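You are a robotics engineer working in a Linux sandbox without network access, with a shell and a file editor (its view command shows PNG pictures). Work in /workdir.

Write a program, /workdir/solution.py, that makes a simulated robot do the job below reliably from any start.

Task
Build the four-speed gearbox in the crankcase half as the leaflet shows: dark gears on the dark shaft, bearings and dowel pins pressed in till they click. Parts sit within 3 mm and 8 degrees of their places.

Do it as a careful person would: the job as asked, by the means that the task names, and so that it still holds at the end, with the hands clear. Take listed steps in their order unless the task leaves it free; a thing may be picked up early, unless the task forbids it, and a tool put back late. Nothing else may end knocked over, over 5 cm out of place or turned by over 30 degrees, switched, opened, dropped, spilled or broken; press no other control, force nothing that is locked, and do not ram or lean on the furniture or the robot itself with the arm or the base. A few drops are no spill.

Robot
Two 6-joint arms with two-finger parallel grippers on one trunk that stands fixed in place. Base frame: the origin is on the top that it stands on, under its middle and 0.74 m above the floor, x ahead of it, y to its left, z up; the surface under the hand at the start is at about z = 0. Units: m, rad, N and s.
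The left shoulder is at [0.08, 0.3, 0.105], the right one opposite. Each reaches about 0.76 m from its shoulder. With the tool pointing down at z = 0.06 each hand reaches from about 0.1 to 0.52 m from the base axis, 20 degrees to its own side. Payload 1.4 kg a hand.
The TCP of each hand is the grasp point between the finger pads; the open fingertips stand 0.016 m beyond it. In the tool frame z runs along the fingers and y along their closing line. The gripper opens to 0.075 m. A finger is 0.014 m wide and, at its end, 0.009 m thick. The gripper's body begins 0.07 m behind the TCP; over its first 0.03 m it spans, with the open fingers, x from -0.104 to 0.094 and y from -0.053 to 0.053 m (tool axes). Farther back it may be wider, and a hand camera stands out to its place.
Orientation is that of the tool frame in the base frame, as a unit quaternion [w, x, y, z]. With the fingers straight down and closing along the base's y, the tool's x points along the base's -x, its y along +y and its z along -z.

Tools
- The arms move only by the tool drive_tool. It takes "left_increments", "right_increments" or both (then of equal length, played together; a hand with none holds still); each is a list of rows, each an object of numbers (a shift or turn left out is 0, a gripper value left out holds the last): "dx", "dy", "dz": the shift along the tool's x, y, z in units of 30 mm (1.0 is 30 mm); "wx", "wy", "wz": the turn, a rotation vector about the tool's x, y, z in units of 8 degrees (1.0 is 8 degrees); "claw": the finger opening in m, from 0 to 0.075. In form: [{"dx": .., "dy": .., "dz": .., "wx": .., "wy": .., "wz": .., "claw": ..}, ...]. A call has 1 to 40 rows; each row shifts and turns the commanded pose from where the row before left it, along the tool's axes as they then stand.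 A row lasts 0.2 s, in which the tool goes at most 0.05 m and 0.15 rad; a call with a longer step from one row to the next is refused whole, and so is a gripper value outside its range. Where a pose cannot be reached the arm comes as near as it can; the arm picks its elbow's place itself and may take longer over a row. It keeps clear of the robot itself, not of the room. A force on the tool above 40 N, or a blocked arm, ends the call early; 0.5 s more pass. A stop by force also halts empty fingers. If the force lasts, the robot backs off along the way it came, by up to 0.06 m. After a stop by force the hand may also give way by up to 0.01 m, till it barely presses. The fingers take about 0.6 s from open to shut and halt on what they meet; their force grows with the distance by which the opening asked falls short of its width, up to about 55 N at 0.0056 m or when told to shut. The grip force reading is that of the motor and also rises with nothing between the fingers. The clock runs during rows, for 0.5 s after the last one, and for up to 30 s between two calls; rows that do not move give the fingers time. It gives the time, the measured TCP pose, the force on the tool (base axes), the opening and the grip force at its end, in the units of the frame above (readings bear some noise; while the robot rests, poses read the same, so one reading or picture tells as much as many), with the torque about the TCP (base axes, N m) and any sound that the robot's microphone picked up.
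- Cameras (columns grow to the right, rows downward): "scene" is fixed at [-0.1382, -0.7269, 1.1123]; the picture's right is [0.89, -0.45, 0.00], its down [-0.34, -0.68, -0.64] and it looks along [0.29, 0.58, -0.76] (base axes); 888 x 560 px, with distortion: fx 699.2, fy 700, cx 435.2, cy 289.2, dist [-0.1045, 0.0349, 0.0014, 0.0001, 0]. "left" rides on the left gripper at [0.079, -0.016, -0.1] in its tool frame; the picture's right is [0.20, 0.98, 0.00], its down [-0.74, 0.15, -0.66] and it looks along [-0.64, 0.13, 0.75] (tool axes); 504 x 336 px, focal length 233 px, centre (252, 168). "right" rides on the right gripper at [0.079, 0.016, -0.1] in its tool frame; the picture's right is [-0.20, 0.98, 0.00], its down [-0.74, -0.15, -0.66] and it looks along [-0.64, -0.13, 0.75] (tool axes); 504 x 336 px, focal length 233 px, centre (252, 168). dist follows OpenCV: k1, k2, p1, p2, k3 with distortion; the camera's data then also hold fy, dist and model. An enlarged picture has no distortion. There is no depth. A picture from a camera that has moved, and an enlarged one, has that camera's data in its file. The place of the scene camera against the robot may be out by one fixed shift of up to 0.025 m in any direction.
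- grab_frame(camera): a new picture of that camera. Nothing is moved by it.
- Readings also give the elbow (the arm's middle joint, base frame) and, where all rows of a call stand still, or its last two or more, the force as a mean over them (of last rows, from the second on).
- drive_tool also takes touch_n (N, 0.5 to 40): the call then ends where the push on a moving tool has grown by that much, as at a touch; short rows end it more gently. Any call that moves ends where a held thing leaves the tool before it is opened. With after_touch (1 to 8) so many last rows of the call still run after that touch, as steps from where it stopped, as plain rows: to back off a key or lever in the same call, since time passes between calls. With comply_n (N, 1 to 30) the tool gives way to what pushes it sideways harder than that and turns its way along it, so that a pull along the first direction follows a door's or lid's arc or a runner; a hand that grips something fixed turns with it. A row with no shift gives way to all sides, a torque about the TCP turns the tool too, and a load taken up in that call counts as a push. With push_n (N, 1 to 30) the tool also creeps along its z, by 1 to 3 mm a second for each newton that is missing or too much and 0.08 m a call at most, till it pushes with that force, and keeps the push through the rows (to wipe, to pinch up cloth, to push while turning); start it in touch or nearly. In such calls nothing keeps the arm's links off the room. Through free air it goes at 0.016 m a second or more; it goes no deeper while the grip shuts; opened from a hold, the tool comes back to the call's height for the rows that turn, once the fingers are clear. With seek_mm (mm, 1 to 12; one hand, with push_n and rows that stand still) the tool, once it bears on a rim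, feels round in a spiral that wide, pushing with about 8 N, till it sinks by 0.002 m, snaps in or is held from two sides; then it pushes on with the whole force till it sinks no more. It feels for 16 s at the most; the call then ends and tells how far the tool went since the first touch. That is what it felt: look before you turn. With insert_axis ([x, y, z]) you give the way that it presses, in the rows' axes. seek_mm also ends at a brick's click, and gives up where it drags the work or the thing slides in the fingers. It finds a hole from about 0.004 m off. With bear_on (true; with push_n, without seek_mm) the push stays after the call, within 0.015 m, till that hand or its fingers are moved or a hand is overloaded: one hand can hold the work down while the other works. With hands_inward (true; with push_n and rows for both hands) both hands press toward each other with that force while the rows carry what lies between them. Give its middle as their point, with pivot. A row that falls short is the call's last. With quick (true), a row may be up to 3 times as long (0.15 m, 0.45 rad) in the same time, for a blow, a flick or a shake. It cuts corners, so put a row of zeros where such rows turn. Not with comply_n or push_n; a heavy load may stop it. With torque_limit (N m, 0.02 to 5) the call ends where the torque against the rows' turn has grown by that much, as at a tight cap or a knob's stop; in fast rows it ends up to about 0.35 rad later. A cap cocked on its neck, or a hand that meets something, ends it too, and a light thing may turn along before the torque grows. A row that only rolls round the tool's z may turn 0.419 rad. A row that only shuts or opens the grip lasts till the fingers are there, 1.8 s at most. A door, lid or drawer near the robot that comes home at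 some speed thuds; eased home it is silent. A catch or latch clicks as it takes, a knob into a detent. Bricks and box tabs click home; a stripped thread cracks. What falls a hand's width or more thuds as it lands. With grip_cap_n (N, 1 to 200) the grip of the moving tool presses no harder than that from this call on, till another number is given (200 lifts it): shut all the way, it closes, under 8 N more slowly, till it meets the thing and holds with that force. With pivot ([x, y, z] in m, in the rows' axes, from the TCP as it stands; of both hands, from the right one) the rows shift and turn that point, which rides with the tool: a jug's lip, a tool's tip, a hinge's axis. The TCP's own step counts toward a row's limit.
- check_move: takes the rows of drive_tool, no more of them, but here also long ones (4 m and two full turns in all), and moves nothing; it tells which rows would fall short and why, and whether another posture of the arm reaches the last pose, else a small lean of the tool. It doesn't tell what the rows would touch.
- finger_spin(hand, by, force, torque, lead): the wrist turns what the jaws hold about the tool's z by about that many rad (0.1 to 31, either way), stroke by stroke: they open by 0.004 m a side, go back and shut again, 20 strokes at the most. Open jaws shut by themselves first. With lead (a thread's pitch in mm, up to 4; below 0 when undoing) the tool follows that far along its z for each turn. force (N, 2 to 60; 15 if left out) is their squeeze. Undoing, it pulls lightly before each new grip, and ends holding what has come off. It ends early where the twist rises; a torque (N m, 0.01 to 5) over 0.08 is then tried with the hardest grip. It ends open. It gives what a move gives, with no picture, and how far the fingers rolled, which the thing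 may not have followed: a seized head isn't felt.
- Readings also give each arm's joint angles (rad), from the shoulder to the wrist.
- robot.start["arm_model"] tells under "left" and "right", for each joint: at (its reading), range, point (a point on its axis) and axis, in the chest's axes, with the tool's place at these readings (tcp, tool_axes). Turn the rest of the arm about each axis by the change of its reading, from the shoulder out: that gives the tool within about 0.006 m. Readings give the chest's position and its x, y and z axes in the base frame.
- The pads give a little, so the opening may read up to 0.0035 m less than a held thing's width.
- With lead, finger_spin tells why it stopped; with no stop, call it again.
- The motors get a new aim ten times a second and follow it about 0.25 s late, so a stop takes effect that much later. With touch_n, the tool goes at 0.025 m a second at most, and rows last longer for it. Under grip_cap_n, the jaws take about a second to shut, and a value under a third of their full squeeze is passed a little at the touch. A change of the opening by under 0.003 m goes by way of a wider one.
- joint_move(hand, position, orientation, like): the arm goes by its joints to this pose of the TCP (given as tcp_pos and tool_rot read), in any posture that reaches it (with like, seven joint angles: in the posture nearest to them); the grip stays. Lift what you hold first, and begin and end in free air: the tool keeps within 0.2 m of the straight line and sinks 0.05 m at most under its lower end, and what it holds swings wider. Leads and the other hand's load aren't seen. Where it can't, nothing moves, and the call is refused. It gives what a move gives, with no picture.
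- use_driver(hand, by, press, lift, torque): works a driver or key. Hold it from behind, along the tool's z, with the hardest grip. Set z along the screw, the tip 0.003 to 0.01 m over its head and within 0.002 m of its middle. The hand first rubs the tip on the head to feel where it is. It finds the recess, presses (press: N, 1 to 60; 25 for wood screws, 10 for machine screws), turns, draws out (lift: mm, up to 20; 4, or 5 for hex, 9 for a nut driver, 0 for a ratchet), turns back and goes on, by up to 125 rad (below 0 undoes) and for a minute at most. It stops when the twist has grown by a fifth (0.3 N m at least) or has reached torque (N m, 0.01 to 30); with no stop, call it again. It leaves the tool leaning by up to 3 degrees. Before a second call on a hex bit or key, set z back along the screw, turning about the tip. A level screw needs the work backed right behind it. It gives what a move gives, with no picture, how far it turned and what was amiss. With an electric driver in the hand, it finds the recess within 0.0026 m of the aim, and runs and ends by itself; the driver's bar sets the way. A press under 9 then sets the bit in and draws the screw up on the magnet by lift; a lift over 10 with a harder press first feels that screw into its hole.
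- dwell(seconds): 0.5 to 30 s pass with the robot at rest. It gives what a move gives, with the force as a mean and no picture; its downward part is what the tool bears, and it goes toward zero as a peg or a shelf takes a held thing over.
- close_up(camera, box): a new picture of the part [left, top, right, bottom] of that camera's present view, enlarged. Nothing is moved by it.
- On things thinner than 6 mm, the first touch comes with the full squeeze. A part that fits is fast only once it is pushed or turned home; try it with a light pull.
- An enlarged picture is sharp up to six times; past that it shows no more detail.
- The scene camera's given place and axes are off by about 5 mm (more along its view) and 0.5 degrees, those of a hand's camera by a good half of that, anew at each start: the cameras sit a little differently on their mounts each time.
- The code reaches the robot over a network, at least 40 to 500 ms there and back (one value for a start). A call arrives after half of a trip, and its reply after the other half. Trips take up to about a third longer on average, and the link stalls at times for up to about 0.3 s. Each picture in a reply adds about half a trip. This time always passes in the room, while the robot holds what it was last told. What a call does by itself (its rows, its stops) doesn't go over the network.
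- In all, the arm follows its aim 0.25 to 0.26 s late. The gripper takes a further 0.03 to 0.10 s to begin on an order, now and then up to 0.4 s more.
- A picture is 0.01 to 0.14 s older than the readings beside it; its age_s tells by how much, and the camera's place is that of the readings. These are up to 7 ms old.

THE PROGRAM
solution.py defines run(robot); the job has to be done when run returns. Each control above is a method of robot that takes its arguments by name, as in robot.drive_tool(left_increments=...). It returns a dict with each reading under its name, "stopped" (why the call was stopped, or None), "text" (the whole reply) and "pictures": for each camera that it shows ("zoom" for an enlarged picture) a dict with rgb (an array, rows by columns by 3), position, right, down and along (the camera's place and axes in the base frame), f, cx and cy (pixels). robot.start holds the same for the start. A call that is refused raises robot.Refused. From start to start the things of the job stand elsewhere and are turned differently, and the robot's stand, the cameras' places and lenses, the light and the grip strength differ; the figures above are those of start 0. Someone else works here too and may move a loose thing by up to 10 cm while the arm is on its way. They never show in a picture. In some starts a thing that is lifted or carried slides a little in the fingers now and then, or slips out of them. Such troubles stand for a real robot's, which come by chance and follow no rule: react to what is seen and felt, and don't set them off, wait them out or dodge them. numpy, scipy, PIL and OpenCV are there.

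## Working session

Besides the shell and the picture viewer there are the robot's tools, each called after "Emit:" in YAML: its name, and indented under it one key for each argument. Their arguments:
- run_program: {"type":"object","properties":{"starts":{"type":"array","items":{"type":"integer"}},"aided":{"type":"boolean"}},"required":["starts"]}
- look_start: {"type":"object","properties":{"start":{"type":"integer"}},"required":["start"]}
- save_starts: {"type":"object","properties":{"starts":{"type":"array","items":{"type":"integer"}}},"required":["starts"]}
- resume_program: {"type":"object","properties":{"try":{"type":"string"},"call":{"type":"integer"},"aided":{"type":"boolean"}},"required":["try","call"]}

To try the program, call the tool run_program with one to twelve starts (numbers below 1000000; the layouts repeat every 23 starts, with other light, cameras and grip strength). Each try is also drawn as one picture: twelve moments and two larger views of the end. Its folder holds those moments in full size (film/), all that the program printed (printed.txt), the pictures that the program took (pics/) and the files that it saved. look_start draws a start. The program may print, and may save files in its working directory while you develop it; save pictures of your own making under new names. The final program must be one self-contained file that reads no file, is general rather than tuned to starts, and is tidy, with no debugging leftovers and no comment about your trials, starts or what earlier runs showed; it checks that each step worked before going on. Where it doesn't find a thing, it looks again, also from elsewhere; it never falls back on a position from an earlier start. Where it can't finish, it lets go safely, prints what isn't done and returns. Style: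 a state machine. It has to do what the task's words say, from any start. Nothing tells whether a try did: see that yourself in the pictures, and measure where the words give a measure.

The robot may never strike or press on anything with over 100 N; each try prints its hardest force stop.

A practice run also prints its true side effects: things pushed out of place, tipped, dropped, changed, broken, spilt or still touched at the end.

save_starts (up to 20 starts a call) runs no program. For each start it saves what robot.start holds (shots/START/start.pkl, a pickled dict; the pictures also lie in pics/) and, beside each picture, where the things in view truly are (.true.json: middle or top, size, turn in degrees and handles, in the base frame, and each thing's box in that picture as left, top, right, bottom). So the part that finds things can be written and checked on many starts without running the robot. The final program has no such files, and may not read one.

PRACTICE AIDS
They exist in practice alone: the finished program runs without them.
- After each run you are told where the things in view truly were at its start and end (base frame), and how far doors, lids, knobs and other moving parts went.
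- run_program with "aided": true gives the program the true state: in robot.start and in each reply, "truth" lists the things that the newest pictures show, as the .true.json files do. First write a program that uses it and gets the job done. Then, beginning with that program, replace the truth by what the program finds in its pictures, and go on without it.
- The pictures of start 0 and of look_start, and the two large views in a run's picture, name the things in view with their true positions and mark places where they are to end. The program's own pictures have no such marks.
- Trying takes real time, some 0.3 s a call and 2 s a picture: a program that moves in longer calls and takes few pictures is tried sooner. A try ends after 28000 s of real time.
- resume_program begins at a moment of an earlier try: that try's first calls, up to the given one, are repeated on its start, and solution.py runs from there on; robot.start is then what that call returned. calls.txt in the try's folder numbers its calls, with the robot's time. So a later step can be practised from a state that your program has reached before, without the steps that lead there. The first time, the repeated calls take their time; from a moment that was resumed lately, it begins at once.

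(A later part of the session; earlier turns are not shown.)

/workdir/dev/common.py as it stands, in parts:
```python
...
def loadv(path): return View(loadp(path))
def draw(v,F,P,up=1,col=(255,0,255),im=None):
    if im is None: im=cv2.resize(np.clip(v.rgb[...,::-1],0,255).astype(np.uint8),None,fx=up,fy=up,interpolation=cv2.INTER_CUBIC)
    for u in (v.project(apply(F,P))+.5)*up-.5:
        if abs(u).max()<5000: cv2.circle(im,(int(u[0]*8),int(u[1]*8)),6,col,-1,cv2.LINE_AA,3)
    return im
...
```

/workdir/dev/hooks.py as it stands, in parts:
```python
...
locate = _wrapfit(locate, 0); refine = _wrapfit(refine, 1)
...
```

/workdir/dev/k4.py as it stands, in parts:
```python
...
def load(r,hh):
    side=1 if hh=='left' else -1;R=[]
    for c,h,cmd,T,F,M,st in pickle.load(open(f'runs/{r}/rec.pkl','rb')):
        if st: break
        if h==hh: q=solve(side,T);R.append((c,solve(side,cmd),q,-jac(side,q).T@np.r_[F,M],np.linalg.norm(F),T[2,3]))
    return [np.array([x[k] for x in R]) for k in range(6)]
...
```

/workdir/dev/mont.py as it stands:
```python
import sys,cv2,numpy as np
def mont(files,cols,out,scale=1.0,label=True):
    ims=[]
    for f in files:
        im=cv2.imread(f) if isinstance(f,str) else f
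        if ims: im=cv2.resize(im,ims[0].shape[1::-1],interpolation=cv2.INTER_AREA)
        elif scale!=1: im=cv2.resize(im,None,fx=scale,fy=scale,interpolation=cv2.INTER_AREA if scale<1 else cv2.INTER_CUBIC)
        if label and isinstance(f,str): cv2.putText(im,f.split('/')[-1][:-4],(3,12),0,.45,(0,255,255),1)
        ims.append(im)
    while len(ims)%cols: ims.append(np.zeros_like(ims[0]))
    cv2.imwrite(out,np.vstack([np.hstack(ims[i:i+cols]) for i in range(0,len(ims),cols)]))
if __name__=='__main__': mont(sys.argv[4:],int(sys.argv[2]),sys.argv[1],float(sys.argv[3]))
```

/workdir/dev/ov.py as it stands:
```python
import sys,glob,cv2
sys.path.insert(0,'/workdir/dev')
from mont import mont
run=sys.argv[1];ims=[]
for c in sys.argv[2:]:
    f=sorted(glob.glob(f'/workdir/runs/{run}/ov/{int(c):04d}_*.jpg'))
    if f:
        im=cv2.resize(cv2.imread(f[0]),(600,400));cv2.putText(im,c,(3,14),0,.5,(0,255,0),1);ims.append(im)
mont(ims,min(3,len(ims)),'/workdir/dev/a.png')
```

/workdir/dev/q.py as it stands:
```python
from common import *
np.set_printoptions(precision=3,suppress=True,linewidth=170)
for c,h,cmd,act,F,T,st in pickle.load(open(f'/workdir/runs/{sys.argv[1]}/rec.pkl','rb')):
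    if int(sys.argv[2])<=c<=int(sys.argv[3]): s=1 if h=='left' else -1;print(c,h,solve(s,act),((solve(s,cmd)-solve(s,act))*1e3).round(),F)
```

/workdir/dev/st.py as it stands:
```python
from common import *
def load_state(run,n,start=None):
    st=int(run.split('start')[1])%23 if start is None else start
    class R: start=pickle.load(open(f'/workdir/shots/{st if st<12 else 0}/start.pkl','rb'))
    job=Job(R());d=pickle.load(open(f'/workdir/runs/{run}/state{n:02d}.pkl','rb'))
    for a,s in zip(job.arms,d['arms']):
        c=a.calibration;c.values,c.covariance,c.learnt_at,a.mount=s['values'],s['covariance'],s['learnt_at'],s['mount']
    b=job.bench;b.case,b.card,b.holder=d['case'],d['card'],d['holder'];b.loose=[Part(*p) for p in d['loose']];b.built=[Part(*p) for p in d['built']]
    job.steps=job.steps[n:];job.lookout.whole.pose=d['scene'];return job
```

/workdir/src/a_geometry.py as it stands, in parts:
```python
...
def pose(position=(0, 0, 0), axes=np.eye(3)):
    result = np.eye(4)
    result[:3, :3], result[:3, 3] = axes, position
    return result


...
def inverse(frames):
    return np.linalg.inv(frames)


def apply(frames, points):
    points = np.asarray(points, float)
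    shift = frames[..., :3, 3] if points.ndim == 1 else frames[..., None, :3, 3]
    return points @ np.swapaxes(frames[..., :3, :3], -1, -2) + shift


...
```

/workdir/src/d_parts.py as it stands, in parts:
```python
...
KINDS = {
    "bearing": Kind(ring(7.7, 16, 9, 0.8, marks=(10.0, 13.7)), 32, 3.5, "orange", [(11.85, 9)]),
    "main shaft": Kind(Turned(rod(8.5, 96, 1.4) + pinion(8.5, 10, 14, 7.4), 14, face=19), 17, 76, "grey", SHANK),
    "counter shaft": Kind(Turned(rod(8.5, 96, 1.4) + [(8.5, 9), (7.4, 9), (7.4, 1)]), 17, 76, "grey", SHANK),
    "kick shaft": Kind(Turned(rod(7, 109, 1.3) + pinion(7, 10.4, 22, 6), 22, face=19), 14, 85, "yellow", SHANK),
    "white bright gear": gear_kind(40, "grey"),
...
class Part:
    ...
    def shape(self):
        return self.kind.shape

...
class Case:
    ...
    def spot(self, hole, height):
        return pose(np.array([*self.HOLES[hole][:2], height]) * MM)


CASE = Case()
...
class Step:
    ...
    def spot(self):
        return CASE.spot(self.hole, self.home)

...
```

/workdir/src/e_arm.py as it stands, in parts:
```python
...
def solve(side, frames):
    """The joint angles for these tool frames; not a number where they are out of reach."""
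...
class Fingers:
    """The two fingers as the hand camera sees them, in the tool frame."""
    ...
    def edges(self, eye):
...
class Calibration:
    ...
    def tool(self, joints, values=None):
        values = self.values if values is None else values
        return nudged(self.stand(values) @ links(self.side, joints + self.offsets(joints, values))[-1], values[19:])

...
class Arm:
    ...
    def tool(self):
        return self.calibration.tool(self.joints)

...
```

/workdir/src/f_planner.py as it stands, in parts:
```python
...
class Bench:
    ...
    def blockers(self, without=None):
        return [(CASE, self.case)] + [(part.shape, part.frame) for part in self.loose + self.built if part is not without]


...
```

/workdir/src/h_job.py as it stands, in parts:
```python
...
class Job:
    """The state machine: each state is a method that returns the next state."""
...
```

```bash
cd /workdir && cat runs/012_start0/printed.txt; ls runs/012_start0; grep -v nudge runs/012_start0/log.txt | sed -n '/^ 905 /,/^ 945 /p' | cut -c1-200
```

```text
left 1 t 1631.2 real 1883
calls.txt
film
film.png
log.txt
ov
pics
printed.txt
rec.pkl
solution.py
state00.pkl
state01.pkl
state02.pkl
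state03.pkl
state04.pkl
state05.pkl
state06.pkl
state07.pkl
state08.pkl
state09.pkl
state10.pkl
state11.pkl
state12.pkl
state13.pkl
state14.pkl
state15.pkl
state16.pkl
state17.pkl
state18.pkl
 905 1414.5     . drive r 5  p [ 569.9 -249.9   70. ] F [-4.3 -1.3 -1.2] w 8.4 55.5  
 906 1414.5   fit dowel pin q0.78 n67 d [-0.6  2.1  0.4] [  3.2   0.8 -82.4] at [ 588.8 -230.9   28.9] z [-1.5 -3.1]
 906 1414.5   hold [ 6.7  1.5 32.2] [-13.6  -3.6] w 8.4
 906 1414.5 CARRY 
 907 1419.8     . drive r 19  p [404.1  52.4 118.8] F [-2.5 -2.3 -1.4] w 8.4 54.8  
 908 1419.8   fit Case q0.83 n276 d [ 0.9 -0.7 -1. ] [ 0.2  0.4 -0. ] at [379.6 123.8  -1. ] z [ 0.4 -0.2]
 909 1419.8   fit dowel pin q0.89 n67 d [ 1.7  1.2 -2.5] [-1.7  1.1  0.3] at [428.  61.  74.] z [1.2 0.9]
 910 1423.5     . drive r 5  p [403.5  46.4  96.8] F [1.7 2.9 1. ] w 8.4 55.3  
 910 1423.5   hold [ 5.3  1.2 35.2] [-15.5  -4.1] w 8.4
 910 1423.5 ALIGN 
 911 1424.7     . drive r 2  p [405.2  49.2 100.9] F [2.  2.  0.4] w 8.4 55.1  
 911 1424.7   centre True 1 [1.1 0.4] h -0.9
 912 1424.7   fit Case q0.86 n237 d [-0.2 -0.2  1.4] [-0. -0.  0.] at [378.5 124.3   1.4] z [-0.  0.]
 913 1427.0     . drive r 2  p [402.7  47.2 102.4] F [ 0.2  0.6 -1.4] w 8.4 55.0  
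 914 1428.2     . drive r 2  p [405.3  49.3 102.7] F [0.6 0.7 0.2] w 8.4 55.2  
 915 1429.4     . drive r 2  p [401.5  46.3 102.1] F [-1.8 -1.5 -1.3] w 8.4 54.4  
 916 1430.6     . drive r 2  p [404.2  47.7 102.9] F [ 0.   0.7 -1.3] w 8.4 54.9  
 916 1430.6   centre True 4 [-0.5 -0.2] h -0.3
 917 1430.6   fit Case q0.85 n246 d [-0.9  0.3 -1. ] [-0.1  0.   0.1] at [377.8 124.8  -1. ] z [0.  0.1]
 918 1432.8     . drive r 2  p [404.6  49.6 105.8] F [-1.2 -1.6 -0.7] w 8.4 54.9  
 919 1434.0     . drive r 2  p [402.9  48.  103.1] F [-2.2 -2.9 -1. ] w 8.4 55.3  
 920 1435.2     . drive r 2  p [403.1  48.1 103.6] F [-1.1 -2.4 -1.2] w 8.4 55.5  
 921 1436.4     . drive r 2  p [403.1  48.2 103.7] F [-1.8 -1.5 -1.4] w 8.4 54.8  
 922 1437.7     . drive r 2  p [403.1  48.3 103.9] F [-1.7 -1.2 -1.1] w 8.4 55.2  
 923 1438.9     . drive r 2  p [403.2  48.4 104. ] F [-0.5 -1.7 -1.4] w 8.4 55.3  
 924 1440.0     . drive r 2  p [403.2  48.5 104.1] F [ 0.  -1.4 -0.9] w 8.4 54.5  
 924 1440.0   centre False 7 [-0.5  0.3] h 1.6
 924 1440.0 ENTER 
 925 1442.3     . drive r 7  p [403.2  49.3  92.5] F [-1.3 -1.5  0. ] w 8.4 54.9  
 925 1442.3   lower [-0.8  0.5 -4.3] aim -7.0 F [-1.3 -1.5  0. ]
 925 1442.3   height 5.7
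 925 1442.3 INSERT 
 925 1442.3   height 5.7
 925 1442.3 RELEASE 
 926 1443.3     . drive r 1  p [403.2  49.3  93.6] F [-0.9 -0.5 -0.4] w 8.4 55.1  
 927 1444.5     . drive r 1  p [404.   50.4  93.8] F [2.2 2.5 0.5] w 18.4 0.0  
 928 1446.3     . drive r 5  p [404.4  50.  122.9] F [-3.5 -2.5 -1.8] w 18.4 0.1  
 928 1446.3 PRESS 
 929 1454.8     . drive r 33  p [405.9  50.5 112.7] F [-1.8 -1.7 -1. ] w 0.2 38.0  
 930 1454.8   fit Case q0.87 n159 d [-1.8  0.3 -0.4] [0.  0.1 0.3] at [376.9 124.9  -0.4] z [ 0.1 -0. ]
 931 1457.1     . drive r 3  p [404.2  52.2  94.8] F [3.8 1.3 0.2] w 0.2 37.6  
 932 1458.3     . drive r 2  p [404.   52.5  93.8] F [ 0.2  0.2 -0.4] w 0.2 37.8  
 933 1459.6     . drive r 2  p [404.7  52.4  97. ] F [2.3 1.7 0.4] w 0.2 38.0  
 934 1460.8     . drive r 2  p [402.9  51.9  96.1] F [ 0.3  0.7 -0.5] w 0.2 38.3  
 934 1460.8   centre True 3 [-0.6 -0.7] h -1.5
 935 1462.6     . drive r 5  p [402.   52.9  86.6] F [-2.8 -3.1 -0.6] w 0.2 38.4  {'heard': 'snap'}
 935 1462.6   lower [-0.8  0.3 -0.8] aim 0.0 F [-2.8 -3.1 -0.6]
 936 1464.2     . drive r 4  p [401.3  51.9  83.5] F [ 1.1  0.1 13.4] w 0.2 37.7  
 936 1464.2   bear 10 [ 1.1  0.1 13.4] [426.5  59.4  76.8] False
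 937 1465.8     . drive r 4  p [402.2  50.3  82.2] F [-1.5 -2.6 14.5] w 0.2 38.7  
 937 1465.8   bear 17 [-1.5 -2.6 14.5] [427.4  57.8  75.6] False
 938 1467.4     . drive r 4  p [400.7  49.4  78.2] F [-1.9 -0.3 23.2] w 0.2 37.7  
 938 1467.4   bear 23 [-1.9 -0.3 23.2] [425.9  56.9  71.8] False
 939 1469.1     . drive r 4  p [398.8  50.   72.5] F [ 0.1  0.  26.6] w 0.2 37.4  
 939 1469.1   bear 28 [ 0.1  0.  26.6] [424.   57.4  66.1] False
 940 1470.7     . drive r 4  p [401.7  52.4  85.5] F [ 0.9 -1.   4.3] w 0.2 37.7 stopped in row 4 (right hand): the arm was blocked (hand on something outside); the commanded pose is now the measured 
 940 1470.7     TEXT ['stops so far: 1', 'stopped in row 4 (right hand): the arm was blocked (hand on something outside); the commanded pose is now the measured one']
 940 1470.7   EXC Interrupted('stopped in row 4 (right hand): the arm was blocked (hand on something outside); the commanded pose is now the measured one') ['press:1772', 'press:891', 'bear:1907', 'be
 940 1470.7 RECOVER 
 941 1472.0     . drive r 1  p [399.2  51.5  84. ] F [-0.3 -0.7  0.2] w 18.0 0.0  {'stops so far': 1}
 942 1473.2     . drive r 2  p [399.2  50.   77.4] F [-2.1 -2.4 -1. ] w 18.0 0.3  {'stops so far': 1}
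 942 1473.2 CHOOSE ('dowel pin', 'far pin')
 942 1473.2 SEARCH 
 943 1477.0     . drive l 15  p [ 31.3 518.  377.3] F [-0.6 -1.2 -2.5] w 17.2 0.1  {'stops so far': 1}
 944 1484.8     . drive r 34  p [  39.1 -525.4  388.6] F [-0.2 -0.2 -2.3] w 18.0 0.0  {'stops so far': 1}
 951 1499.4     . drive l 15  p [249.7 423.6 378.2] F [ 0.2 -0.2 -2.6] w 17.2 0.0  {'stops so far': 1}
 952 1503.4     . drive r 15  p [ 254.3 -427.3  379.4] F [ 0.   0.1 -2.2] w 18.0 0.1  {'stops so far': 1}
 959 1518.9     . drive r 22  p [  98.6 -168.3  153. ] F [0.9 0.8 1.3] w 74.7 0.1  {'stops so far': 1}
 961 1525.5     . drive r 22  p [ 256.1 -424.5  378.1] F [ 0.3  0.3 -2.2] w 74.7 0.1  {'stops so far': 1}
 962 1529.0     . drive l 13  p [123.2 392.2 148.1] F [0.6 0.4 0.6] w 74.8 0.0  {'stops so far': 1}
 964 1533.8     . drive l 13  p [248.2 424.8 380.3] F [ 0.6 -0.1 -1.3] w 74.8 0.0  {'stops so far': 1}
 965 1538.6     . drive r 20  p [ 233.4 -153.4  176.7] F [0.6 0.1 1.2] w 74.7 0.1  {'stops so far': 1}
 967 1544.8     . drive r 19  p [ 256.  -424.1  379.9] F [-0.1 -0.2 -1.8] w 74.7 0.1  {'stops so far': 1}
 968 1548.0     . drive l 12  p [203.5 276.1 177.5] F [0.6 0.7 1. ] w 74.8 0.2  {'stops so far': 1}
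 970 1551.4     . drive l 6  p [193.8 282.9 145.9] F [-0.8 -0.2  0.6] w 74.8 0.2  {'stops so far': 1}
 972 1556.0     . drive l 14  p [249.3 426.6 378.9] F [-0.1 -0.7 -1.6] w 74.8 0.0  {'stops so far': 1}
 973 1560.3     . drive r 17  p [ 174.3 -240.7  150.8] F [0.3 0.9 0.7] w 74.7 0.1  {'stops so far': 1}
 975 1566.2     . drive r 18  p [ 255.4 -421.3  380.7] F [-0.4  0.4 -1.9] w 74.7 0.0  {'stops so far': 1}
 976 1571.1     . drive l 20  p [129.3 155.9 177.1] F [ 0.2 -0.5  1.6] w 74.8 0.0  {'stops so far': 1}
 978 1577.5     . drive l 20  p [246.6 424.6 381.2] F [-0.2 -0.4 -2.8] w 74.8 0.0  {'stops so far': 1}
 979 1581.3     . drive r 15  p [ 206.3 -287.6  152.8] F [0.4 0.2 1. ] w 74.7 0.0  {'stops so far': 1}
 981 1586.7     . drive r 15  p [ 255.8 -422.   379.9] F [-0.8  0.  -1.4] w 74.7 0.0  {'stops so far': 1}
 982 1591.2     . drive l 18  p [225.7 171.6 175.9] F [-0.5 -0.2  0.7] w 74.8 0.0  {'stops so far': 1}
 984 1596.4     . drive l 14  p [223.2 387.6 147.9] F [1.3 0.3 0.9] w 74.8 0.0  {'stops so far': 1}
 986 1600.9     . drive l 13  p [246.5 427.1 378.4] F [-0.3  0.6 -2.7] w 74.8 0.0  {'stops so far': 1}
 987 1604.7     . drive r 15  p [ 383.1 -277.1  149.3] F [-0.1  0.1  0.4] w 74.7 0.0  {'stops so far': 1}
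 989 1608.7     . drive r 9  p [ 395.7 -131.9  180.3] F [-3.3 -2.  -1.5] w 74.7 0.1  {'stops so far': 1}
 991 1612.7     . drive r 8  p [339.6 -42.3 182.7] F [0.8 0.6 0.6] w 74.7 0.1  {'stops so far': 1}
 993 1619.0     . drive r 19  p [ 255.5 -422.1  382.1] F [-0.3 -0.9 -1.8] w 74.7 0.0  {'stops so far': 1}
 994 1622.5     . drive l 13  p [384.5 280.9 179.3] F [0.6 0.3 1.7] w 74.8 0.2  {'stops so far': 1}
 996 1626.5     . drive l 9  p [388.4 418.8 155.3] F [-1.8 -0.8 -2. ] w 74.8 0.1  {'stops so far': 1}
 997 1626.5   case [378.7 124.5   0. ] card [565.7  99.5   0. ] missing ['dowel pin']
 997 1626.5    
 997 1626.5 RETIRE 
 998 1631.2     . drive l 13  p [246.9 425.6 380.1] F [-1.3 -0.6 -2.8] w 74.8 0.0  {'stops so far': 1}
 998 1631.2 Not done: dowel pin (far pin).

 998 1631.2 calib left [ 0.1  0.5  0.2 -1.5  0.1 -0.2 -0.2  0.6  0.3  0.3 -0.8  0.1  0.4] [13.2 22.8  0.3] [ 0.1 -0.9 -0. ]
 998 1631.2 calib right [-0.4  0.5  0.4  3.8 -2.3  2.  -0.1  0.5  0.1 -0.1 -0.6  0.3  0.6] [35.4 17.5 -4. ] [-0.2 -0.8 -0.2]
```

```bash
cd /workdir && python3 dev/q.py 012_start0 933 945; grep -n "nudge" runs/012_start0/log.txt | tail -3 | cut -c1-200; grep -n "snap" runs/012_start1/log.txt | cut -c1-160;  python3 dev/ins.py 012_start[0234]
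```

```text
933 right [0.663 0.711 1.018 1.276 1.426 1.881] [ -4. -24.   6.  -6.  -3.   5.] [2.3, 1.7, 0.4]
934 right [0.664 0.711 1.023 1.28  1.422 1.883] [ -6.  -1.   0.   7. -20.   1.] [0.3, 0.7, -0.5]
935 right [0.666 0.729 1.026 1.274 1.421 1.881] [-8. 20. -0. -1. -3.  4.] [-2.8, -3.1, -0.6]
936 right [0.665 0.733 1.031 1.275 1.42  1.879] [-6. 78. 44. 29. 56. -3.] [1.1, 0.1, 13.4]
937 right [0.661 0.739 1.026 1.281 1.419 1.877] [-6. 93. 58. 19. 81.  2.] [-1.5, -2.6, 14.5]
938 right [0.661 0.746 1.029 1.285 1.419 1.874] [-10. 136.  93.  37. 134.   1.] [-1.9, -0.3, 23.2]
939 right [0.664 0.745 1.052 1.266 1.418 1.874] [ -6. 165.  90.  68. 147.  -4.] [0.1, 0.0, 26.6]
940 right [0.663 0.727 1.036 1.268 1.414 1.874] [ -5. 218. 128.  68. 183.  -3.] [0.9, -1.0, 4.3]
941 right [0.663 0.723 1.049 1.266 1.409 1.876] [ -5. 223. 114.  70. 188.  -5.] [-0.3, -0.7, 0.2]
942 right [0.66  0.743 1.039 1.279 1.407 1.873] [ -6. 216. 112.  78. 192.   1.] [-2.1, -2.4, -1.0]
943 left [-1.716 -0.332  1.132  1.488  1.551 -0.004] [ 2567.    nan    nan    nan  -750. -1059.] [-0.6, -1.2, -2.5]
944 right [-1.615 -0.292  1.056  1.503  1.646  0.039] [1803.   nan   nan   nan  996. 2303.] [-0.2, -0.2, -2.3]
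1871: 932 1458.3     nudge [-0.  0. -8.] got [ -1.5  -3.8  12.5 -10.9  -6.9   1.9] sag [-5.4 -1.1  4.3 -6.8 -4.2  2.8] band [ 2.4 21.  15.1 12.1 11.6  7.9]
1873: 933 1459.6     nudge [-7.8  0.  -0. ] got [-1.4 -6.  -1.  -1.  -0.8 -2.4] sag [-5.4 -1.7  4.3 -6.8 -4.2  2.8] band [ 2.4 21.2 15.1 12.1 11.6  7.9]
1875: 934 1460.8     nudge [-0.   5.  -8.1] got [ 0.3 -0.6  4.3  3.8 -3.8  1.6] sag [-5.4 -1.7  4.3 -6.8 -4.2  2.8] band [ 2.4 21.2 15.1 12.1 11.6  7.9]
98:  93  236.7     . drive l 6  p [353.  131.6  53.2] F [-1.2  1.8  1.9] w 11.9 0.1  {'heard': 'snap'}
012_start0
 SEARCH
46 (bearing, main) l t10 s7 [0.1 -0.1 -2.8]F2 h6.2 PRESS click10 T0[26 35]
83 (bearing, counter) l t10 s7 SEARCH
87 (bearing, counter) l t10 s7 [0.9 1.2 -2.6]F3 h6.4 PRESS click10 T0[26 35]
119 (main shaft, main) r t30 s0 [-0.5 -2.7 -1.5]F3 [-0.7 -1.9 -1.5]F5 [-1.2 -3.2 -1.3]F0 [-1.2 -3.3 -1.4]F2 [-1.8 -2.4 -1.6]F-0 [-1.4 -2.5 -1.6]F4 [-1.3 -2.1 -2.9]F-1 h0.3 T0[26 122]
219 (counter shaft, counter) r t25 s0 [-1.2 -0. -2.3]F-1 [-1.5 -0.1 -6.7]F-2 h0.6 T0[26 122]
266 (white bright, counter) l t15 s18 [0.4 0.2 -6.1]F-1 h17.8 T0[35 50]
296 (kick shaft, kick) l t15 s0 [0.8 0.3 -8.6]F-2 h0.1 T0[26 135]
328 (red dark, main) l t20 s0 [0.6 -1.3 -8. ]F-1 h0.2 T0[50 65]
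360 (red bright, counter) l t15 s0 [-0.1 -0.3 -8.1]F-1 h0.2 T0[50 65]
385 (yellow dark, main) l t15 s0 EXC@398:CARRY'stopped in row 9 (left hand): the held thing left
400 (yellow dark, main) SEARCH
402 (yellow dark, main) l t15 s0 EXC@413:CARRY'stopped in row 9 (left hand): the held thing left
415 (yellow dark, main) SEARCH
417 (yellow dark, main) l t15 s0 [1.5 0.8 -12.6]F-2 h1.3 T0[65 80]
447 (yellow bright, counter) l t15 s0 [0.3 -0. -8. ]F-2 h0.3 T0[65 80]
475 (blue dark, main) l t15 s0 [0.8 -0.3 -8.4]F-1 h1.0 T0[80 95]
511 (blue bright, counter) l t15 s0 [0.5 1.2 -11.3]F-1 h0.9 T0[80 95]
556 (spacer ring, main) l t15 s0 [-0. -0.5 -8.4]F-0 h0.7 T0[95 105]
599 (spacer ring, counter) r t30 s0 [-0.1 1. 0.6]F-1 [1. 2.7 -1.8]F-1 [-0.2 1.4 0.9]F1 [0. 2.8 -0.9]F-1 [-0.8 0.6 -2.3]F-2 [-1.1 1. -2.5]F-2 h0.6 T0[95 105]
680 (bronze bush, main) l t15 s0 [0.3 -3.3 -0.1]F2 [0.3 -3.5 -0.3]F4 [-0.3 -0.3 -4.1]F0 h0.9 T0[105 119]
752 (bronze bush, counter) l t15 s0 [-0.7 -1.6 -6. ]F-0 h-0.2 T0[105 119]
787 (shift drum, drum) l t15 s0 EXC@814:ALIGN'the case is not seen') ['align:1705'] [1.6 -0.2 -8.9]F-3 h-0.1 T0[26 107]
835 (dowel pin, near pin) l t25 s0 EXC@849:GRASP"the grip is not the part's width") ['grasp:1652']
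851 (dowel pin, near pin) l t25 s0 [0.1 -0.7 -6.6]F0 click10 h0.9 T0[41 63]
888 (dowel pin, far pin) r t15 s6 [-0.8 0.5 -4.3]F0 h5.7 PRESS EXC@940:PRESS'stopped in row 4 (right hand): the arm was blocke
942 (dowel pin, far pin) SEARCH RETIRE
012_start2
 SEARCH
29 (bearing, main) r t5 s7 [0.1 0.5 -3.6]F4 h5.4 PRESS click10 T0[0 9]
65 (bearing, counter) r t5 s7 [-1.2 -0.5 -3.7]F2 h5.3 PRESS click10 T0[26 35]
98 (main shaft, main) r t20 s0 [-2. -1. -0.6]F3 [-1.8 -0.9 -0.4]F4 [0.1 0.1 -6.1]F-1 h-0.8 T0[26 122]
142 (counter shaft, counter) r t20 s0 [-0.1 0.4 -6.4]F-1 h-0.4 T0[26 122]
177 (white bright, counter) r t15 s18 [0.5 -0.8 -6.3]F-1 h17.8 T0[35 50]
207 (kick shaft, kick) r t30 s0 [-2.7 0.1 -0.1]F5 [-1. 0.7 -7.6]F-2 h0.1 T0[26 135]
264 (red dark, main) r t20 s12 [0.1 0. -4.7]F0 h13.8 T0[50 65]
290 (red bright, counter) r t15 s22 [0.7 0.5 -6. ]F-1 h24.9 T0[50 65]
320 (yellow dark, main) r t15 s0 [-0. 0.1 -5.5]F-1 h0.8 T0[65 80]
345 (yellow bright, counter) r t15 s7 [0.8 -1.1 -6. ]F-1 h33.2 T0[65 80]
371 (blue dark, main) r t15 s0 [0.1 0.3 -5.6]F-1 h0.9 T0[80 95]
400 (blue bright, counter) r t25 s0 [0.7 0.6 -5.6]F1 h1.2 T0[80 95]
426 (spacer ring, main) r t25 s0 [0.8 1.2 0.9]F4 [0.1 0.7 -4.2]F1 h1.0 T0[95 105]
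462 (spacer ring, counter) r t42 s5 [0.4 -0.5 -7.4]F0 h4.9 T0[95 105]
493 (bronze bush, main) r t20 s0 [0.4 0.4 -5.6]F1 h0.9 T0[105 119]
522 (bronze bush, counter) r t20 s0 [9.2 -0.2 -0.7]F-0 [13.2 -0.3 -0.9]F1 [2.2 -1.1 1.5]F3 [4.6 -1. 1.4]F3 [0.6 0.1 0.1]F1 [-0.1 -0.5 -5.8]F0 h0.9 T0[105 119]
632 (shift drum, drum) r t10 s0 [1.1 -0.3 -5. ]F-0 h0.4 T0[26 107]
666 (dowel pin, near pin) r t20 s0 [1. -1.2 -3.1]F5 click10 h-0.4
710 (dowel pin, far pin) RETIRE
012_start3
 SEARCH
37 (bearing, main) r t5 s7 [-0.6 1.2 -3. ]F3 h6.0 PRESS click10 T0[26 35]
74 (bearing, counter) r t10 s7 [-1. -0.8 -3.9]F4 h5.1 PRESS click10 T0[26 35]
110 (main shaft, main) r t15 s0 [-0.5 0.7 -9.1]F-2 h-0.6 T0[26 122]
132 (counter shaft, counter) r t15 s0 [0.1 -0.4 -8.5]F-2 h-1.0 T0[26 122]
162 (white bright, counter) r t15 s7 [-0.4 0.8 -9.1]F-2 h5.6 T0[35 50]
186 (kick shaft, kick) r t34 s0 [-1.9 1.1 -8.1]F0 h1.2 T0[26 135]
224 (red dark, main) r t5 s0 [-0.1 0.7 -8.4]F-0 h0.3 T0[50 65]
259 (red bright, counter) r t10 s0 [0.9 0.1 -10.3]F-2 h0.5 T0[50 65]
285 (yellow dark, main) r t20 s0 [0.9 0.2 -7.8]F-1 h0.3 T0[65 80]
313 (yellow bright, counter) r t10 s0 [1.4 0. 0.3]F5 [0.5 0.5 -7.8]F-1 h0.5 T0[65 80]
358 (blue dark, main) r t10 s0 [0.5 -0.6 -7.1]F-1 h0.5 T0[80 95]
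389 (blue bright, counter) r t10 s0 [0.8 -0.9 -8. ]F0 h1.2 T0[80 95]
418 (spacer ring, main) r t10 s0 [0.1 -0.3 -7.5]F-1 h1.0 T0[95 105]
448 (spacer ring, counter) r t10 s0 [0.1 0. -5.3]F0 h0.8 T0[95 105]
474 (bronze bush, main) r t10 s0 [0.6 -0.3 -6. ]F0 h-0.1 T0[105 119]
502 (bronze bush, counter) r t15 s0 [0.3 1. -6.3]F-0 h1.1 T0[105 119]
535 (shift drum, drum) r t30 s0 [-4.4 -0.9 -1.2]F3 [-4.3 -0.2 -1.4]F5 [-2.8 -0.3 -1.5]F2 [-2.5 -0.3 -1.6]F3 [-2.9 0.7 -1.4]F4 [-1.2 0.5 -1.2]F2 [-1. 0.2 -1.2]F3 [-0.2 0.9 -1.6]F2 [-0.2 0.6 -1.6]F4 [0.3 1.2 -5.4]F-2 h0.7 T0[26 107]
656 (dowel pin, near pin) r t20 s0 [-0.6 -0. -5.9]F-0 click10 h1.1
690 (dowel pin, far pin) r t15 s6 [-0.2 1.1 -4. ]F0 h6.0 PRESS click10
727  RETIRE
012_start4
 SEARCH
21 (bearing, main) l t5 s7 [-0.9 -1.1 -3.2]F2 h5.8 PRESS click10 T0[26 35]
56 (bearing, counter) l t10 s7 [-1.1 -0.1 -4. ]F2 h5.0 PRESS click10 T0[26 35]
90 (main shaft, main) l t34 s0 [-2.7 2.1 0. ]F5 [-0.9 1.8 0.4]F5 [-0.7 1. -8. ]F-0 h1.5 T0[26 122]
160 (counter shaft, counter) r t25 s0 [0.5 -0.8 -5.7]F-2 h0.4 T0[26 122]
199 (white bright, counter) l t15 s25 [-1. -0.5 -6.7]F-1 h24.8 T0[35 50]
235 (kick shaft, kick) r t30 s0 [0.8 -1.8 -8.7]F-3 h0.3 T0[26 135]
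277 (red dark, main) l t15 s0 [-0.6 -0.1 -7.5]F0 h-0.0 T0[50 65]
303 (red bright, counter) l t15 s0 EXC@311:GRASP'stopped in row 5 (left hand): the held thing left
313 (red bright, counter) SEARCH
315 (red bright, counter) l t15 s0 [-0.2 -0.3 -6.3]F-1 h0.2 T0[50 65]
342 (yellow dark, main) l t15 s0 [0.4 -0.7 -8.1]F-2 h0.3 T0[65 80]
372 (yellow bright, counter) l t10 s0 [0.4 0.6 -6.4]F-1 h0.0 T0[65 80]
400 (blue dark, main) l t15 s0 [-0.1 -0.4 -6.8]F0 h0.3 T0[80 95]
427 (blue bright, counter) l t15 s0 [-1. -0.1 -9.8]F-1 h0.8 T0[80 95]
452 (spacer ring, main) l t15 s0 [-0.3 -0.2 -7.8]F-0 h0.9 T0[95 105]
476 (spacer ring, counter) l t20 s0 [-0.5 -0.8 -9.7]F1 h0.9 T0[95 105]
508 (bronze bush, main) l t25 s0 [-0.2 0.5 -10. ]F-1 h1.3 T0[105 119]
537 (bronze bush, counter) r t38 s0 [-1.8 -3. -5.6]F1 h-0.6 T0[105 119]
588 (shift drum, drum) l t5 s0 EXC@602:CARRY'stopped in row 11 (left hand): the held thing lef
604 (shift drum, drum) SEARCH RETIRE
```

```bash
cd /workdir && grep -v nudge runs/012_start3/log.txt | sed -n '/^ 680 /,$p' | cut -c1-150 | grep -v "centre\|hold"; ls runs/012_start3/pics | tail -22
```

```text
 680 1157.3     . drive r 2  p [ 326.9 -207.6   91.5] F [ 0.   0.3 -1. ] w 8.3 54.3  
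 681 1157.3   fit Case q0.86 n278 d [0.2 0.2 0.4] [ 0.  -0.1  0.1] at [ 372.4 -265.     0.4] z [-0.1 -0. ]
 682 1159.5     . drive r 2  p [ 326.8 -207.5   91.6] F [ 0.6 -0.3 -0.7] w 8.3 54.2  
 682 1159.5 ENTER 
 683 1161.8     . drive r 7  p [ 326.3 -207.7   78.5] F [-0.7  0.2 -0.3] w 8.3 54.4  
 683 1161.8   lower [-0.6 -0.  -5.9] aim -7.0 F [-0.7  0.2 -0.3]
 683 1161.8   height 4.1
 683 1161.8 INSERT 
 684 1163.4     . drive r 4  p [ 325.6 -207.1   74.5] F [0.2 0.  9.6] w 8.3 54.0  {'heard': 'snap'}
 684 1163.4   bear 10 [0.2 0.  9.6] [ 335.5 -176.5   73.8] True
 685 1164.5     . drive r 1  p [ 326.6 -207.4   75.4] F [-0.6 -0.4  0.9] w 8.3 54.1  
 685 1164.5   height 1.1
 685 1164.5 RELEASE 
 686 1165.5     . drive r 1  p [ 326.6 -208.2   75.6] F [-1.   0.1 -1.6] w 8.3 54.1  
 687 1166.8     . drive r 1  p [ 326.5 -208.    75.7] F [ 0.3  0.6 -0.1] w 18.4 0.0  
 688 1168.6     . drive r 5  p [ 327.6 -208.   109.8] F [ 0.1  0.7 -1.3] w 18.4 0.1  
 688 1168.6 CHECK 
 689 1168.6   fit Case q0.87 n283 d [ 0.6 -0.   0.3] [ 0.1 -0.1 -0.1] at [ 372.7 -265.2    0.3] z [-0.1 -0.1]
 690 1168.6   fit dowel pin q0.56 n98 d [0.  0.  1.2] [-0.3 -0.3  4.2] at [ 341.9 -174.9   42.2] z [ 0.3 -0.3]
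 690 1168.6    
 690 1168.6 CHOOSE ('dowel pin', 'far pin')
 690 1168.6   plan right  cost 5.9 tilt 15.0 spins 24.0 36.2 short 6.9 from [ 513.5 -335.7] to [ 422.5 -332.8   41. ]
 690 1168.6 APPROACH 
 691 1175.5     . drive r 15  p [ 500.9 -371.2   60.7] F [ 3.4 -0.9  0.5] w 24.4 0.0  
 692 1175.5   fit dowel pin q0.71 n115 d [ 1.2  1.7 -1.5] [-1.2  1.5 -0.6] at [ 514.8 -334.1   -1.5] z [1.9 0.5]
 692 1175.5    
 692 1175.5 GRASP 
 693 1178.0     . drive r 3  p [ 502.8 -369.3   51.7] F [0.9 0.  1.1] w 24.4 0.1  
 694 1179.6     . drive r 4  p [ 502.5 -371.8   40.6] F [-0.5 -0.1  1.2] w 24.4 0.0  
 695 1179.6   fit dowel pin q0.63 n113 d [-1.7 -0.3 -1.6] [-0.4  0.2 -1.7] at [ 513.8 -335.3   -1.6] z [0.4 0.2]
 696 1181.6     . drive r 2  p [ 499.5 -370.6   34. ] F [-1.4  0.1  0.7] w 24.4 0.1  
 697 1182.8     . drive r 2  p [ 501.  -370.5   33.8] F [-1.2  0.5  0.9] w 24.4 0.1  
 698 1184.1     . drive r 2  p [ 501.  -370.5   33.6] F [ 0.5 -0.1  1.1] w 24.4 0.0  
 699 1185.4     . drive r 2  p [ 500.9 -370.5   33.5] F [ 0.2 -0.3 -0.1] w 24.4 0.1  
 700 1186.6     . drive r 2  p [ 500.3 -370.3   30.7] F [-2.4  0.5  0.8] w 24.4 0.0  
 701 1187.9     . drive r 1  p [ 500.4 -370.6   30.8] F [-1.8  0.1 -0.4] w 8.5 54.3  
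 702 1189.7     . drive r 5  p [ 501.8 -369.7   51.8] F [-0.5 -0.1 -1.3] w 8.5 53.7  
 703 1189.7   fit dowel pin q0.70 n61 d [-2.  -0.7  2.3] [ 1.5 -0.1 28.7] at [ 513.1 -334.6   22.9] z [-0.3 -1.4]
 703 1189.7 CARRY 
 704 1193.7     . drive r 12  p [ 410.9 -367.1  100.2] F [1.5 0.2 0.9] w 8.5 54.3  
 705 1193.7   fit Case q0.87 n172 d [ 0.5 -0.   1.2] [0.5 0.1 0.1] at [ 372.6 -265.2    1.2] z [ 0.1 -0.5]
 706 1193.7   fit dowel pin q0.78 n58 d [ 1.9  1.1 -2.8] [-0.9  2.5 -4.5] at [ 424.6 -331.4   68.4] z [2.5 1.4]
 707 1197.3     . drive r 4  p [ 408.1 -368.2   87.9] F [ 2.8 -0.4  0.4] w 8.5 54.2  
 707 1197.3 ALIGN 
 708 1197.3   fit Case q0.88 n158 d [-0.4 -0.3  0.4] [0.1 0.  0. ] at [ 371.8 -265.5    0.4] z [ 0.  -0.1]
 709 1199.5     . drive r 2  p [ 408.4 -368.6   87.7] F [ 0.4 -0.8 -0.1] w 8.5 54.7  
 710 1200.8     . drive r 2  p [ 408.5 -368.7   87.6] F [-0.1  0.7 -0.7] w 8.5 54.2  
 711 1202.1     . drive r 2  p [ 408.5 -368.8   87.6] F [ 0.   0.1 -0.2] w 8.5 53.6  
 712 1203.4     . drive r 2  p [ 408.5 -368.8   87.6] F [ 0.7  0.  -0.2] w 8.5 53.5  
 713 1204.7     . drive r 2  p [ 408.5 -368.9   87.6] F [ 0.4 -0.2 -0.1] w 8.5 54.2  
 713 1204.7 ENTER 
 714 1206.7     . drive r 6  p [ 408.3 -368.4   78.6] F [-0.2  0.2  0.4] w 8.5 53.8  
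 714 1206.7   lower [-0.2  1.1 -4. ] aim -7.0 F [-0.2  0.2  0.4]
 714 1206.7   height 6.0
 714 1206.7 INSERT 
 714 1206.7   height 6.0
 714 1206.7 RELEASE 
 715 1207.7     . drive r 1  p [ 408.5 -367.8   79.1] F [-0.7  0.  -0.4] w 8.5 54.0  
 716 1209.0     . drive r 1  p [ 408.5 -368.3   79.2] F [0.6 0.  0.1] w 18.4 0.0  
 717 1210.8     . drive r 5  p [ 408.8 -367.4  107.2] F [ 0.8 -0.1 -1.1] w 18.4 0.1  
 717 1210.8 PRESS 
 718 1215.0     . drive r 10  p [ 414.6 -367.3  103.4] F [-2.5  0.1 -1.7] w 0.0 37.6  
 719 1215.0   fit Case q0.89 n136 d [-0.1  1.4 -0.5] [-0.1  1.  -0. ] at [ 372.1 -263.8   -0.5] z [1.  0.1]
 720 1217.4     . drive r 3  p [ 416.  -366.    89.2] F [-0.2 -0.5  1.1] w 0.0 37.6  
 721 1219.3     . drive r 5  p [ 414.  -365.8   81.2] F [-2.1 -0.1 -0.5] w 0.0 37.0  
 721 1219.3   lower [-1.7  0.3  1.8] aim 0.0 F [-2.1 -0.1 -0.5]
 722 1220.9     . drive r 4  p [ 413.2 -365.8   77.9] F [ 0.4  0.6 10.2] w 0.0 37.6  {'heard': 'snap'}
 722 1220.9   bear 10 [ 0.4  0.6 10.2] [ 424.2 -332.6   78.7] True
 723 1222.0     . drive r 1  p [ 413.8 -365.9   79.2] F [-0.4  1.5  3.9] w 0.0 37.0  
 724 1223.6     . drive r 3  p [ 416.5 -366.2   95.3] F [ 0.6 -0.4 -1. ] w 0.0 37.6  
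 725 1225.3     . drive r 4  p [ 416.  -365.9  115. ] F [-2.6 -1.  -1.2] w 22.1 0.0  
 725 1225.3 CHECK 
 726 1225.3   fit Case q0.89 n142 d [-0.7 -0.   1.1] [-0.   1.7 -0.3] at [ 371.5 -265.2    1.1] z [1.7 0. ]
 727 1225.3   fit dowel pin q0.58 n108 d [ 0.2 -0.1  0.7] [0.1 0.6 4.6] at [ 422.6 -332.9   41.7] z [0.6 0.1]
 727 1225.3    
 727 1225.3 CHOOSE 
 727 1225.3 RETIRE 
 728 1230.8     . drive r 15  p [ 250.4 -430.3  375.9] F [-0.9  0.8 -2.4] w 22.1 0.1  
 728 1230.8 
 728 1230.8 calib left [-0.   0.1  0.1  1.5  1.2 -4.  -0.   0.  -0.  -0.   0.  -0.   0.1] [12.6 29.8 -1. ] [0.1 0.  0. ]
 728 1230.8 calib right [-0.   0.8 -0.2  1.8 -1.3 -1.4 -0.1  0.5 -0.  -0.2 -1.3  0.1  0.9] [17.9 30.3 -3.3] [ 0.1 -1.2 -0. ]
743_zoom.json
743_zoom.png
744_zoom.json
744_zoom.png
746_zoom.json
746_zoom.png
749_zoom.json
749_zoom.png
758_zoom.json
758_zoom.png
760_zoom.json
760_zoom.png
761_zoom.json
761_zoom.png
763_zoom.json
763_zoom.png
774_zoom.json
774_zoom.png
781_zoom.json
781_zoom.png
782_zoom.json
782_zoom.png
```

```bash
cd /workdir && python3 dev/ov.py 012_start3 535 655 656 689 705 708 719 726 727
```

```text
(no output)
```

View /workdir/dev/a.png

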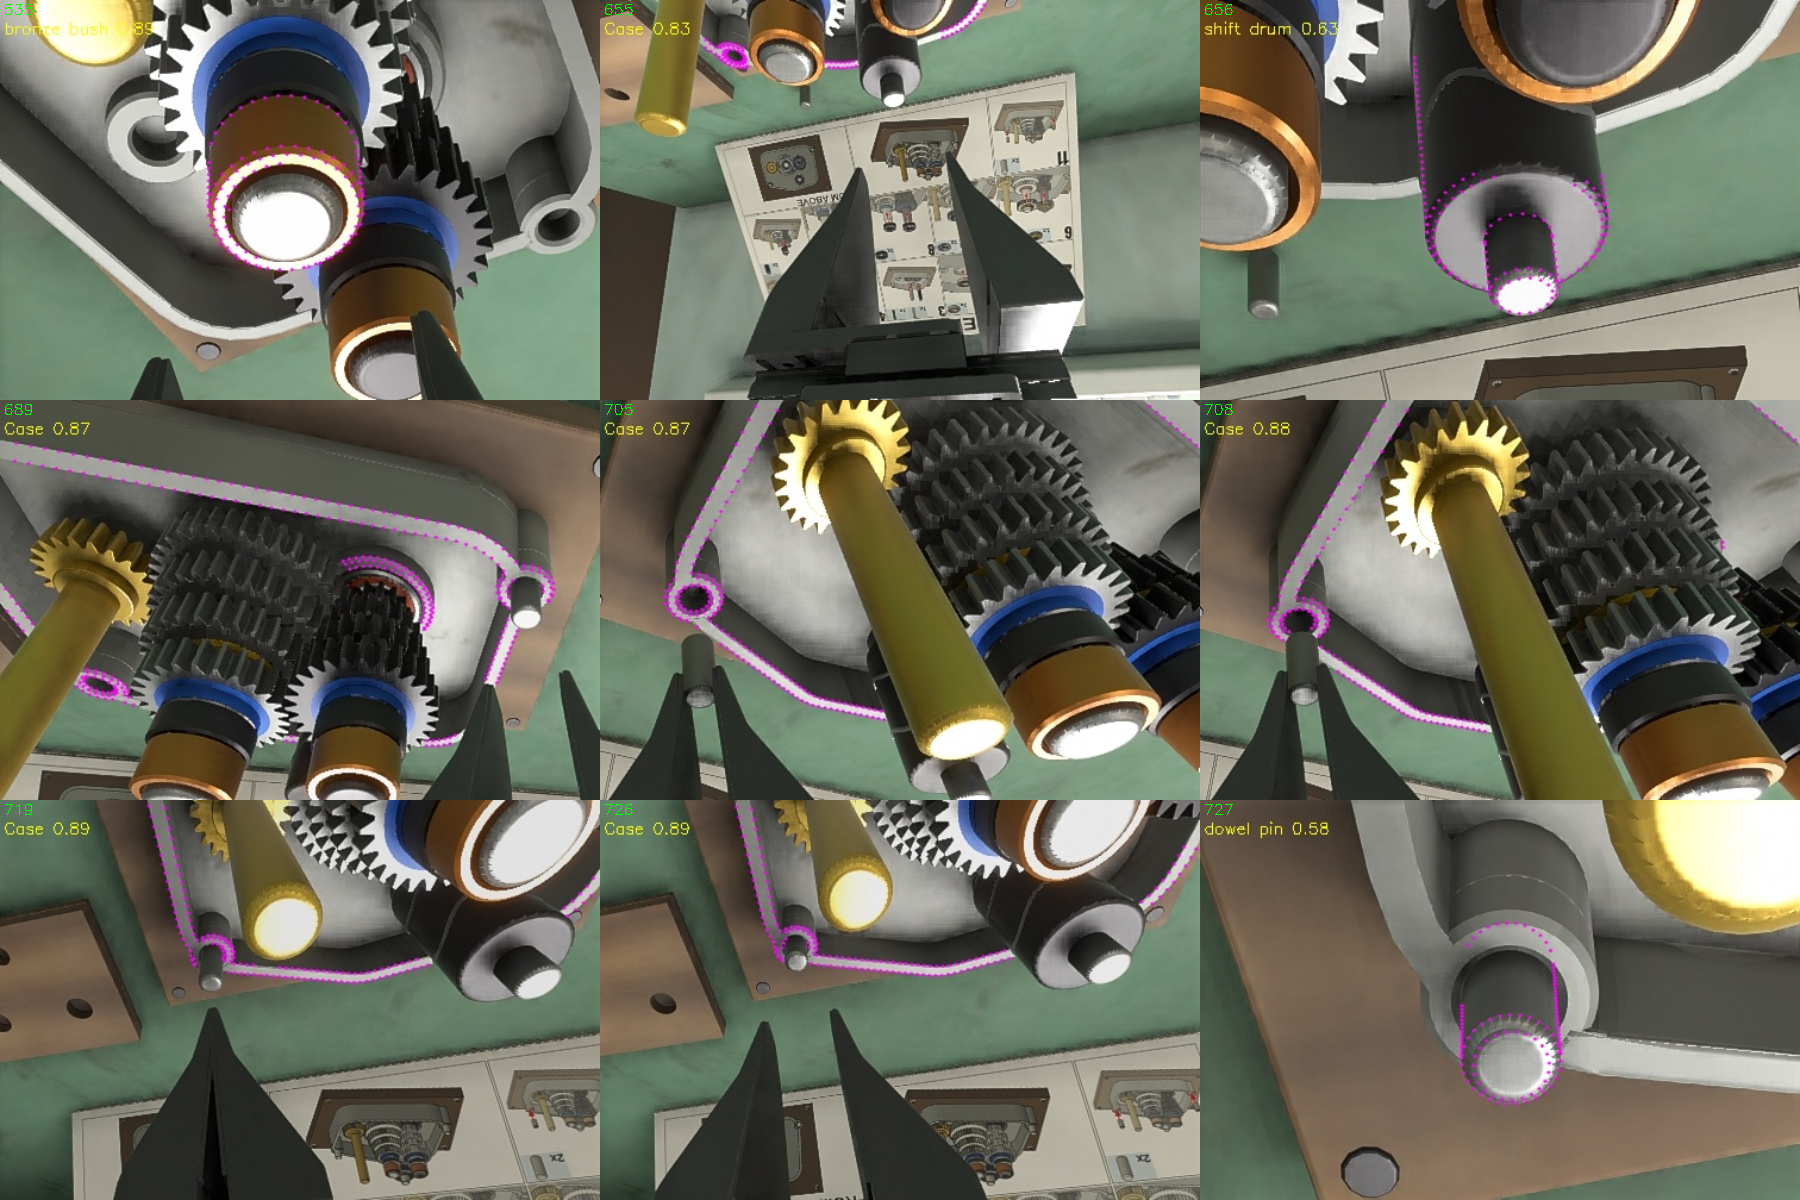

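```bash
cd /workdir/dev && cat >> st.py <<'E'

def pic_of(run,call):
    calls=[l.split() for l in open(f'/workdir/runs/{run}/calls.txt') if l.strip()]
    shots=[int(c[0]) for c in calls if c[-1] in('close_up','grab_frame')]
    files=sorted(f[:-4] for f in glob.glob(f'/workdir/runs/{run}/pics/*.png') if not f.split('/')[-1].startswith('000'))
    return files[shots.index(call)]
def hand_view(job,run,call,arm,opening=None):
    """the view of that call, in the bench frame by the state's calibration"""
    v=loadv(pic_of(run,call));a=next(x for x in job.arms if x.name==arm);job.arm=a
    d=pickle.load(open(f'/workdir/runs/{run}/state00.pkl','rb'))['arms'][job.arms.index(a)]
    a.joints=solve(a.side,v.pose@inverse(d['stated']));v.pose=a.tool@a.mount
    if opening is not None: a.opening=opening;v.blockers=[(Fingers(opening),a.tool)]
    return v
E
cat > x3.py <<'E'
from st import *
run='012_start3';ims=[]
for n,call in((16,534),(16,545),(16,655),(17,672),(17,689),(18,705)):
    job=load_state(run,n)
    try: v=hand_view(job,run,call,'right')
    except Exception as e: print(call,e);continue
    v.blockers=[b for b in job.bench.blockers() if b[0] is not CASE]
    f=locate(v,CASE,job.bench.case,Job.CASE_SPREAD,.012);v.pose=job.bench.case@inverse(f.frame)@v.pose;v.blockers=[]
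    im=None
    for h in('main','counter'):
        F=job.bench.case@CASE.spot(h,105);im=draw(v,F,KINDS['bronze bush'].shape.edges(apply(inverse(F),v.eye))[0],im=im)
    print(call,f.quality,f.count);ims.append(cv2.resize(im,(600,400)))
mont(ims,3,'/workdir/dev/a.png')
E
grep "fit Case" ../runs/012_start3/log.txt | awk '$1>530 && $1<690 {printf "%s ",$1}'; python3 x3.py
```

```text
534 550 560 578 597 610 615 628 641 655 675 678 681 689 534 0.8663257038941083 368
545 0.0 0
655 0.7609305374309815 101
672 672 is not in list
689 0.7863157568171518 335
705 0.8787055916460585 174
```

```bash
cd /workdir/dev && sed -i 's/(16,545),(16,655),(17,672)/(16,550),(16,655),(17,675)/' x3.py && python3 x3.py
```

```text
534 0.8663257038941083 368
550 0.7430785014789558 141
655 0.7609305374309815 101
675 0.8795742759958537 338
689 0.7863157568171518 335
705 0.8787055916460585 174
```

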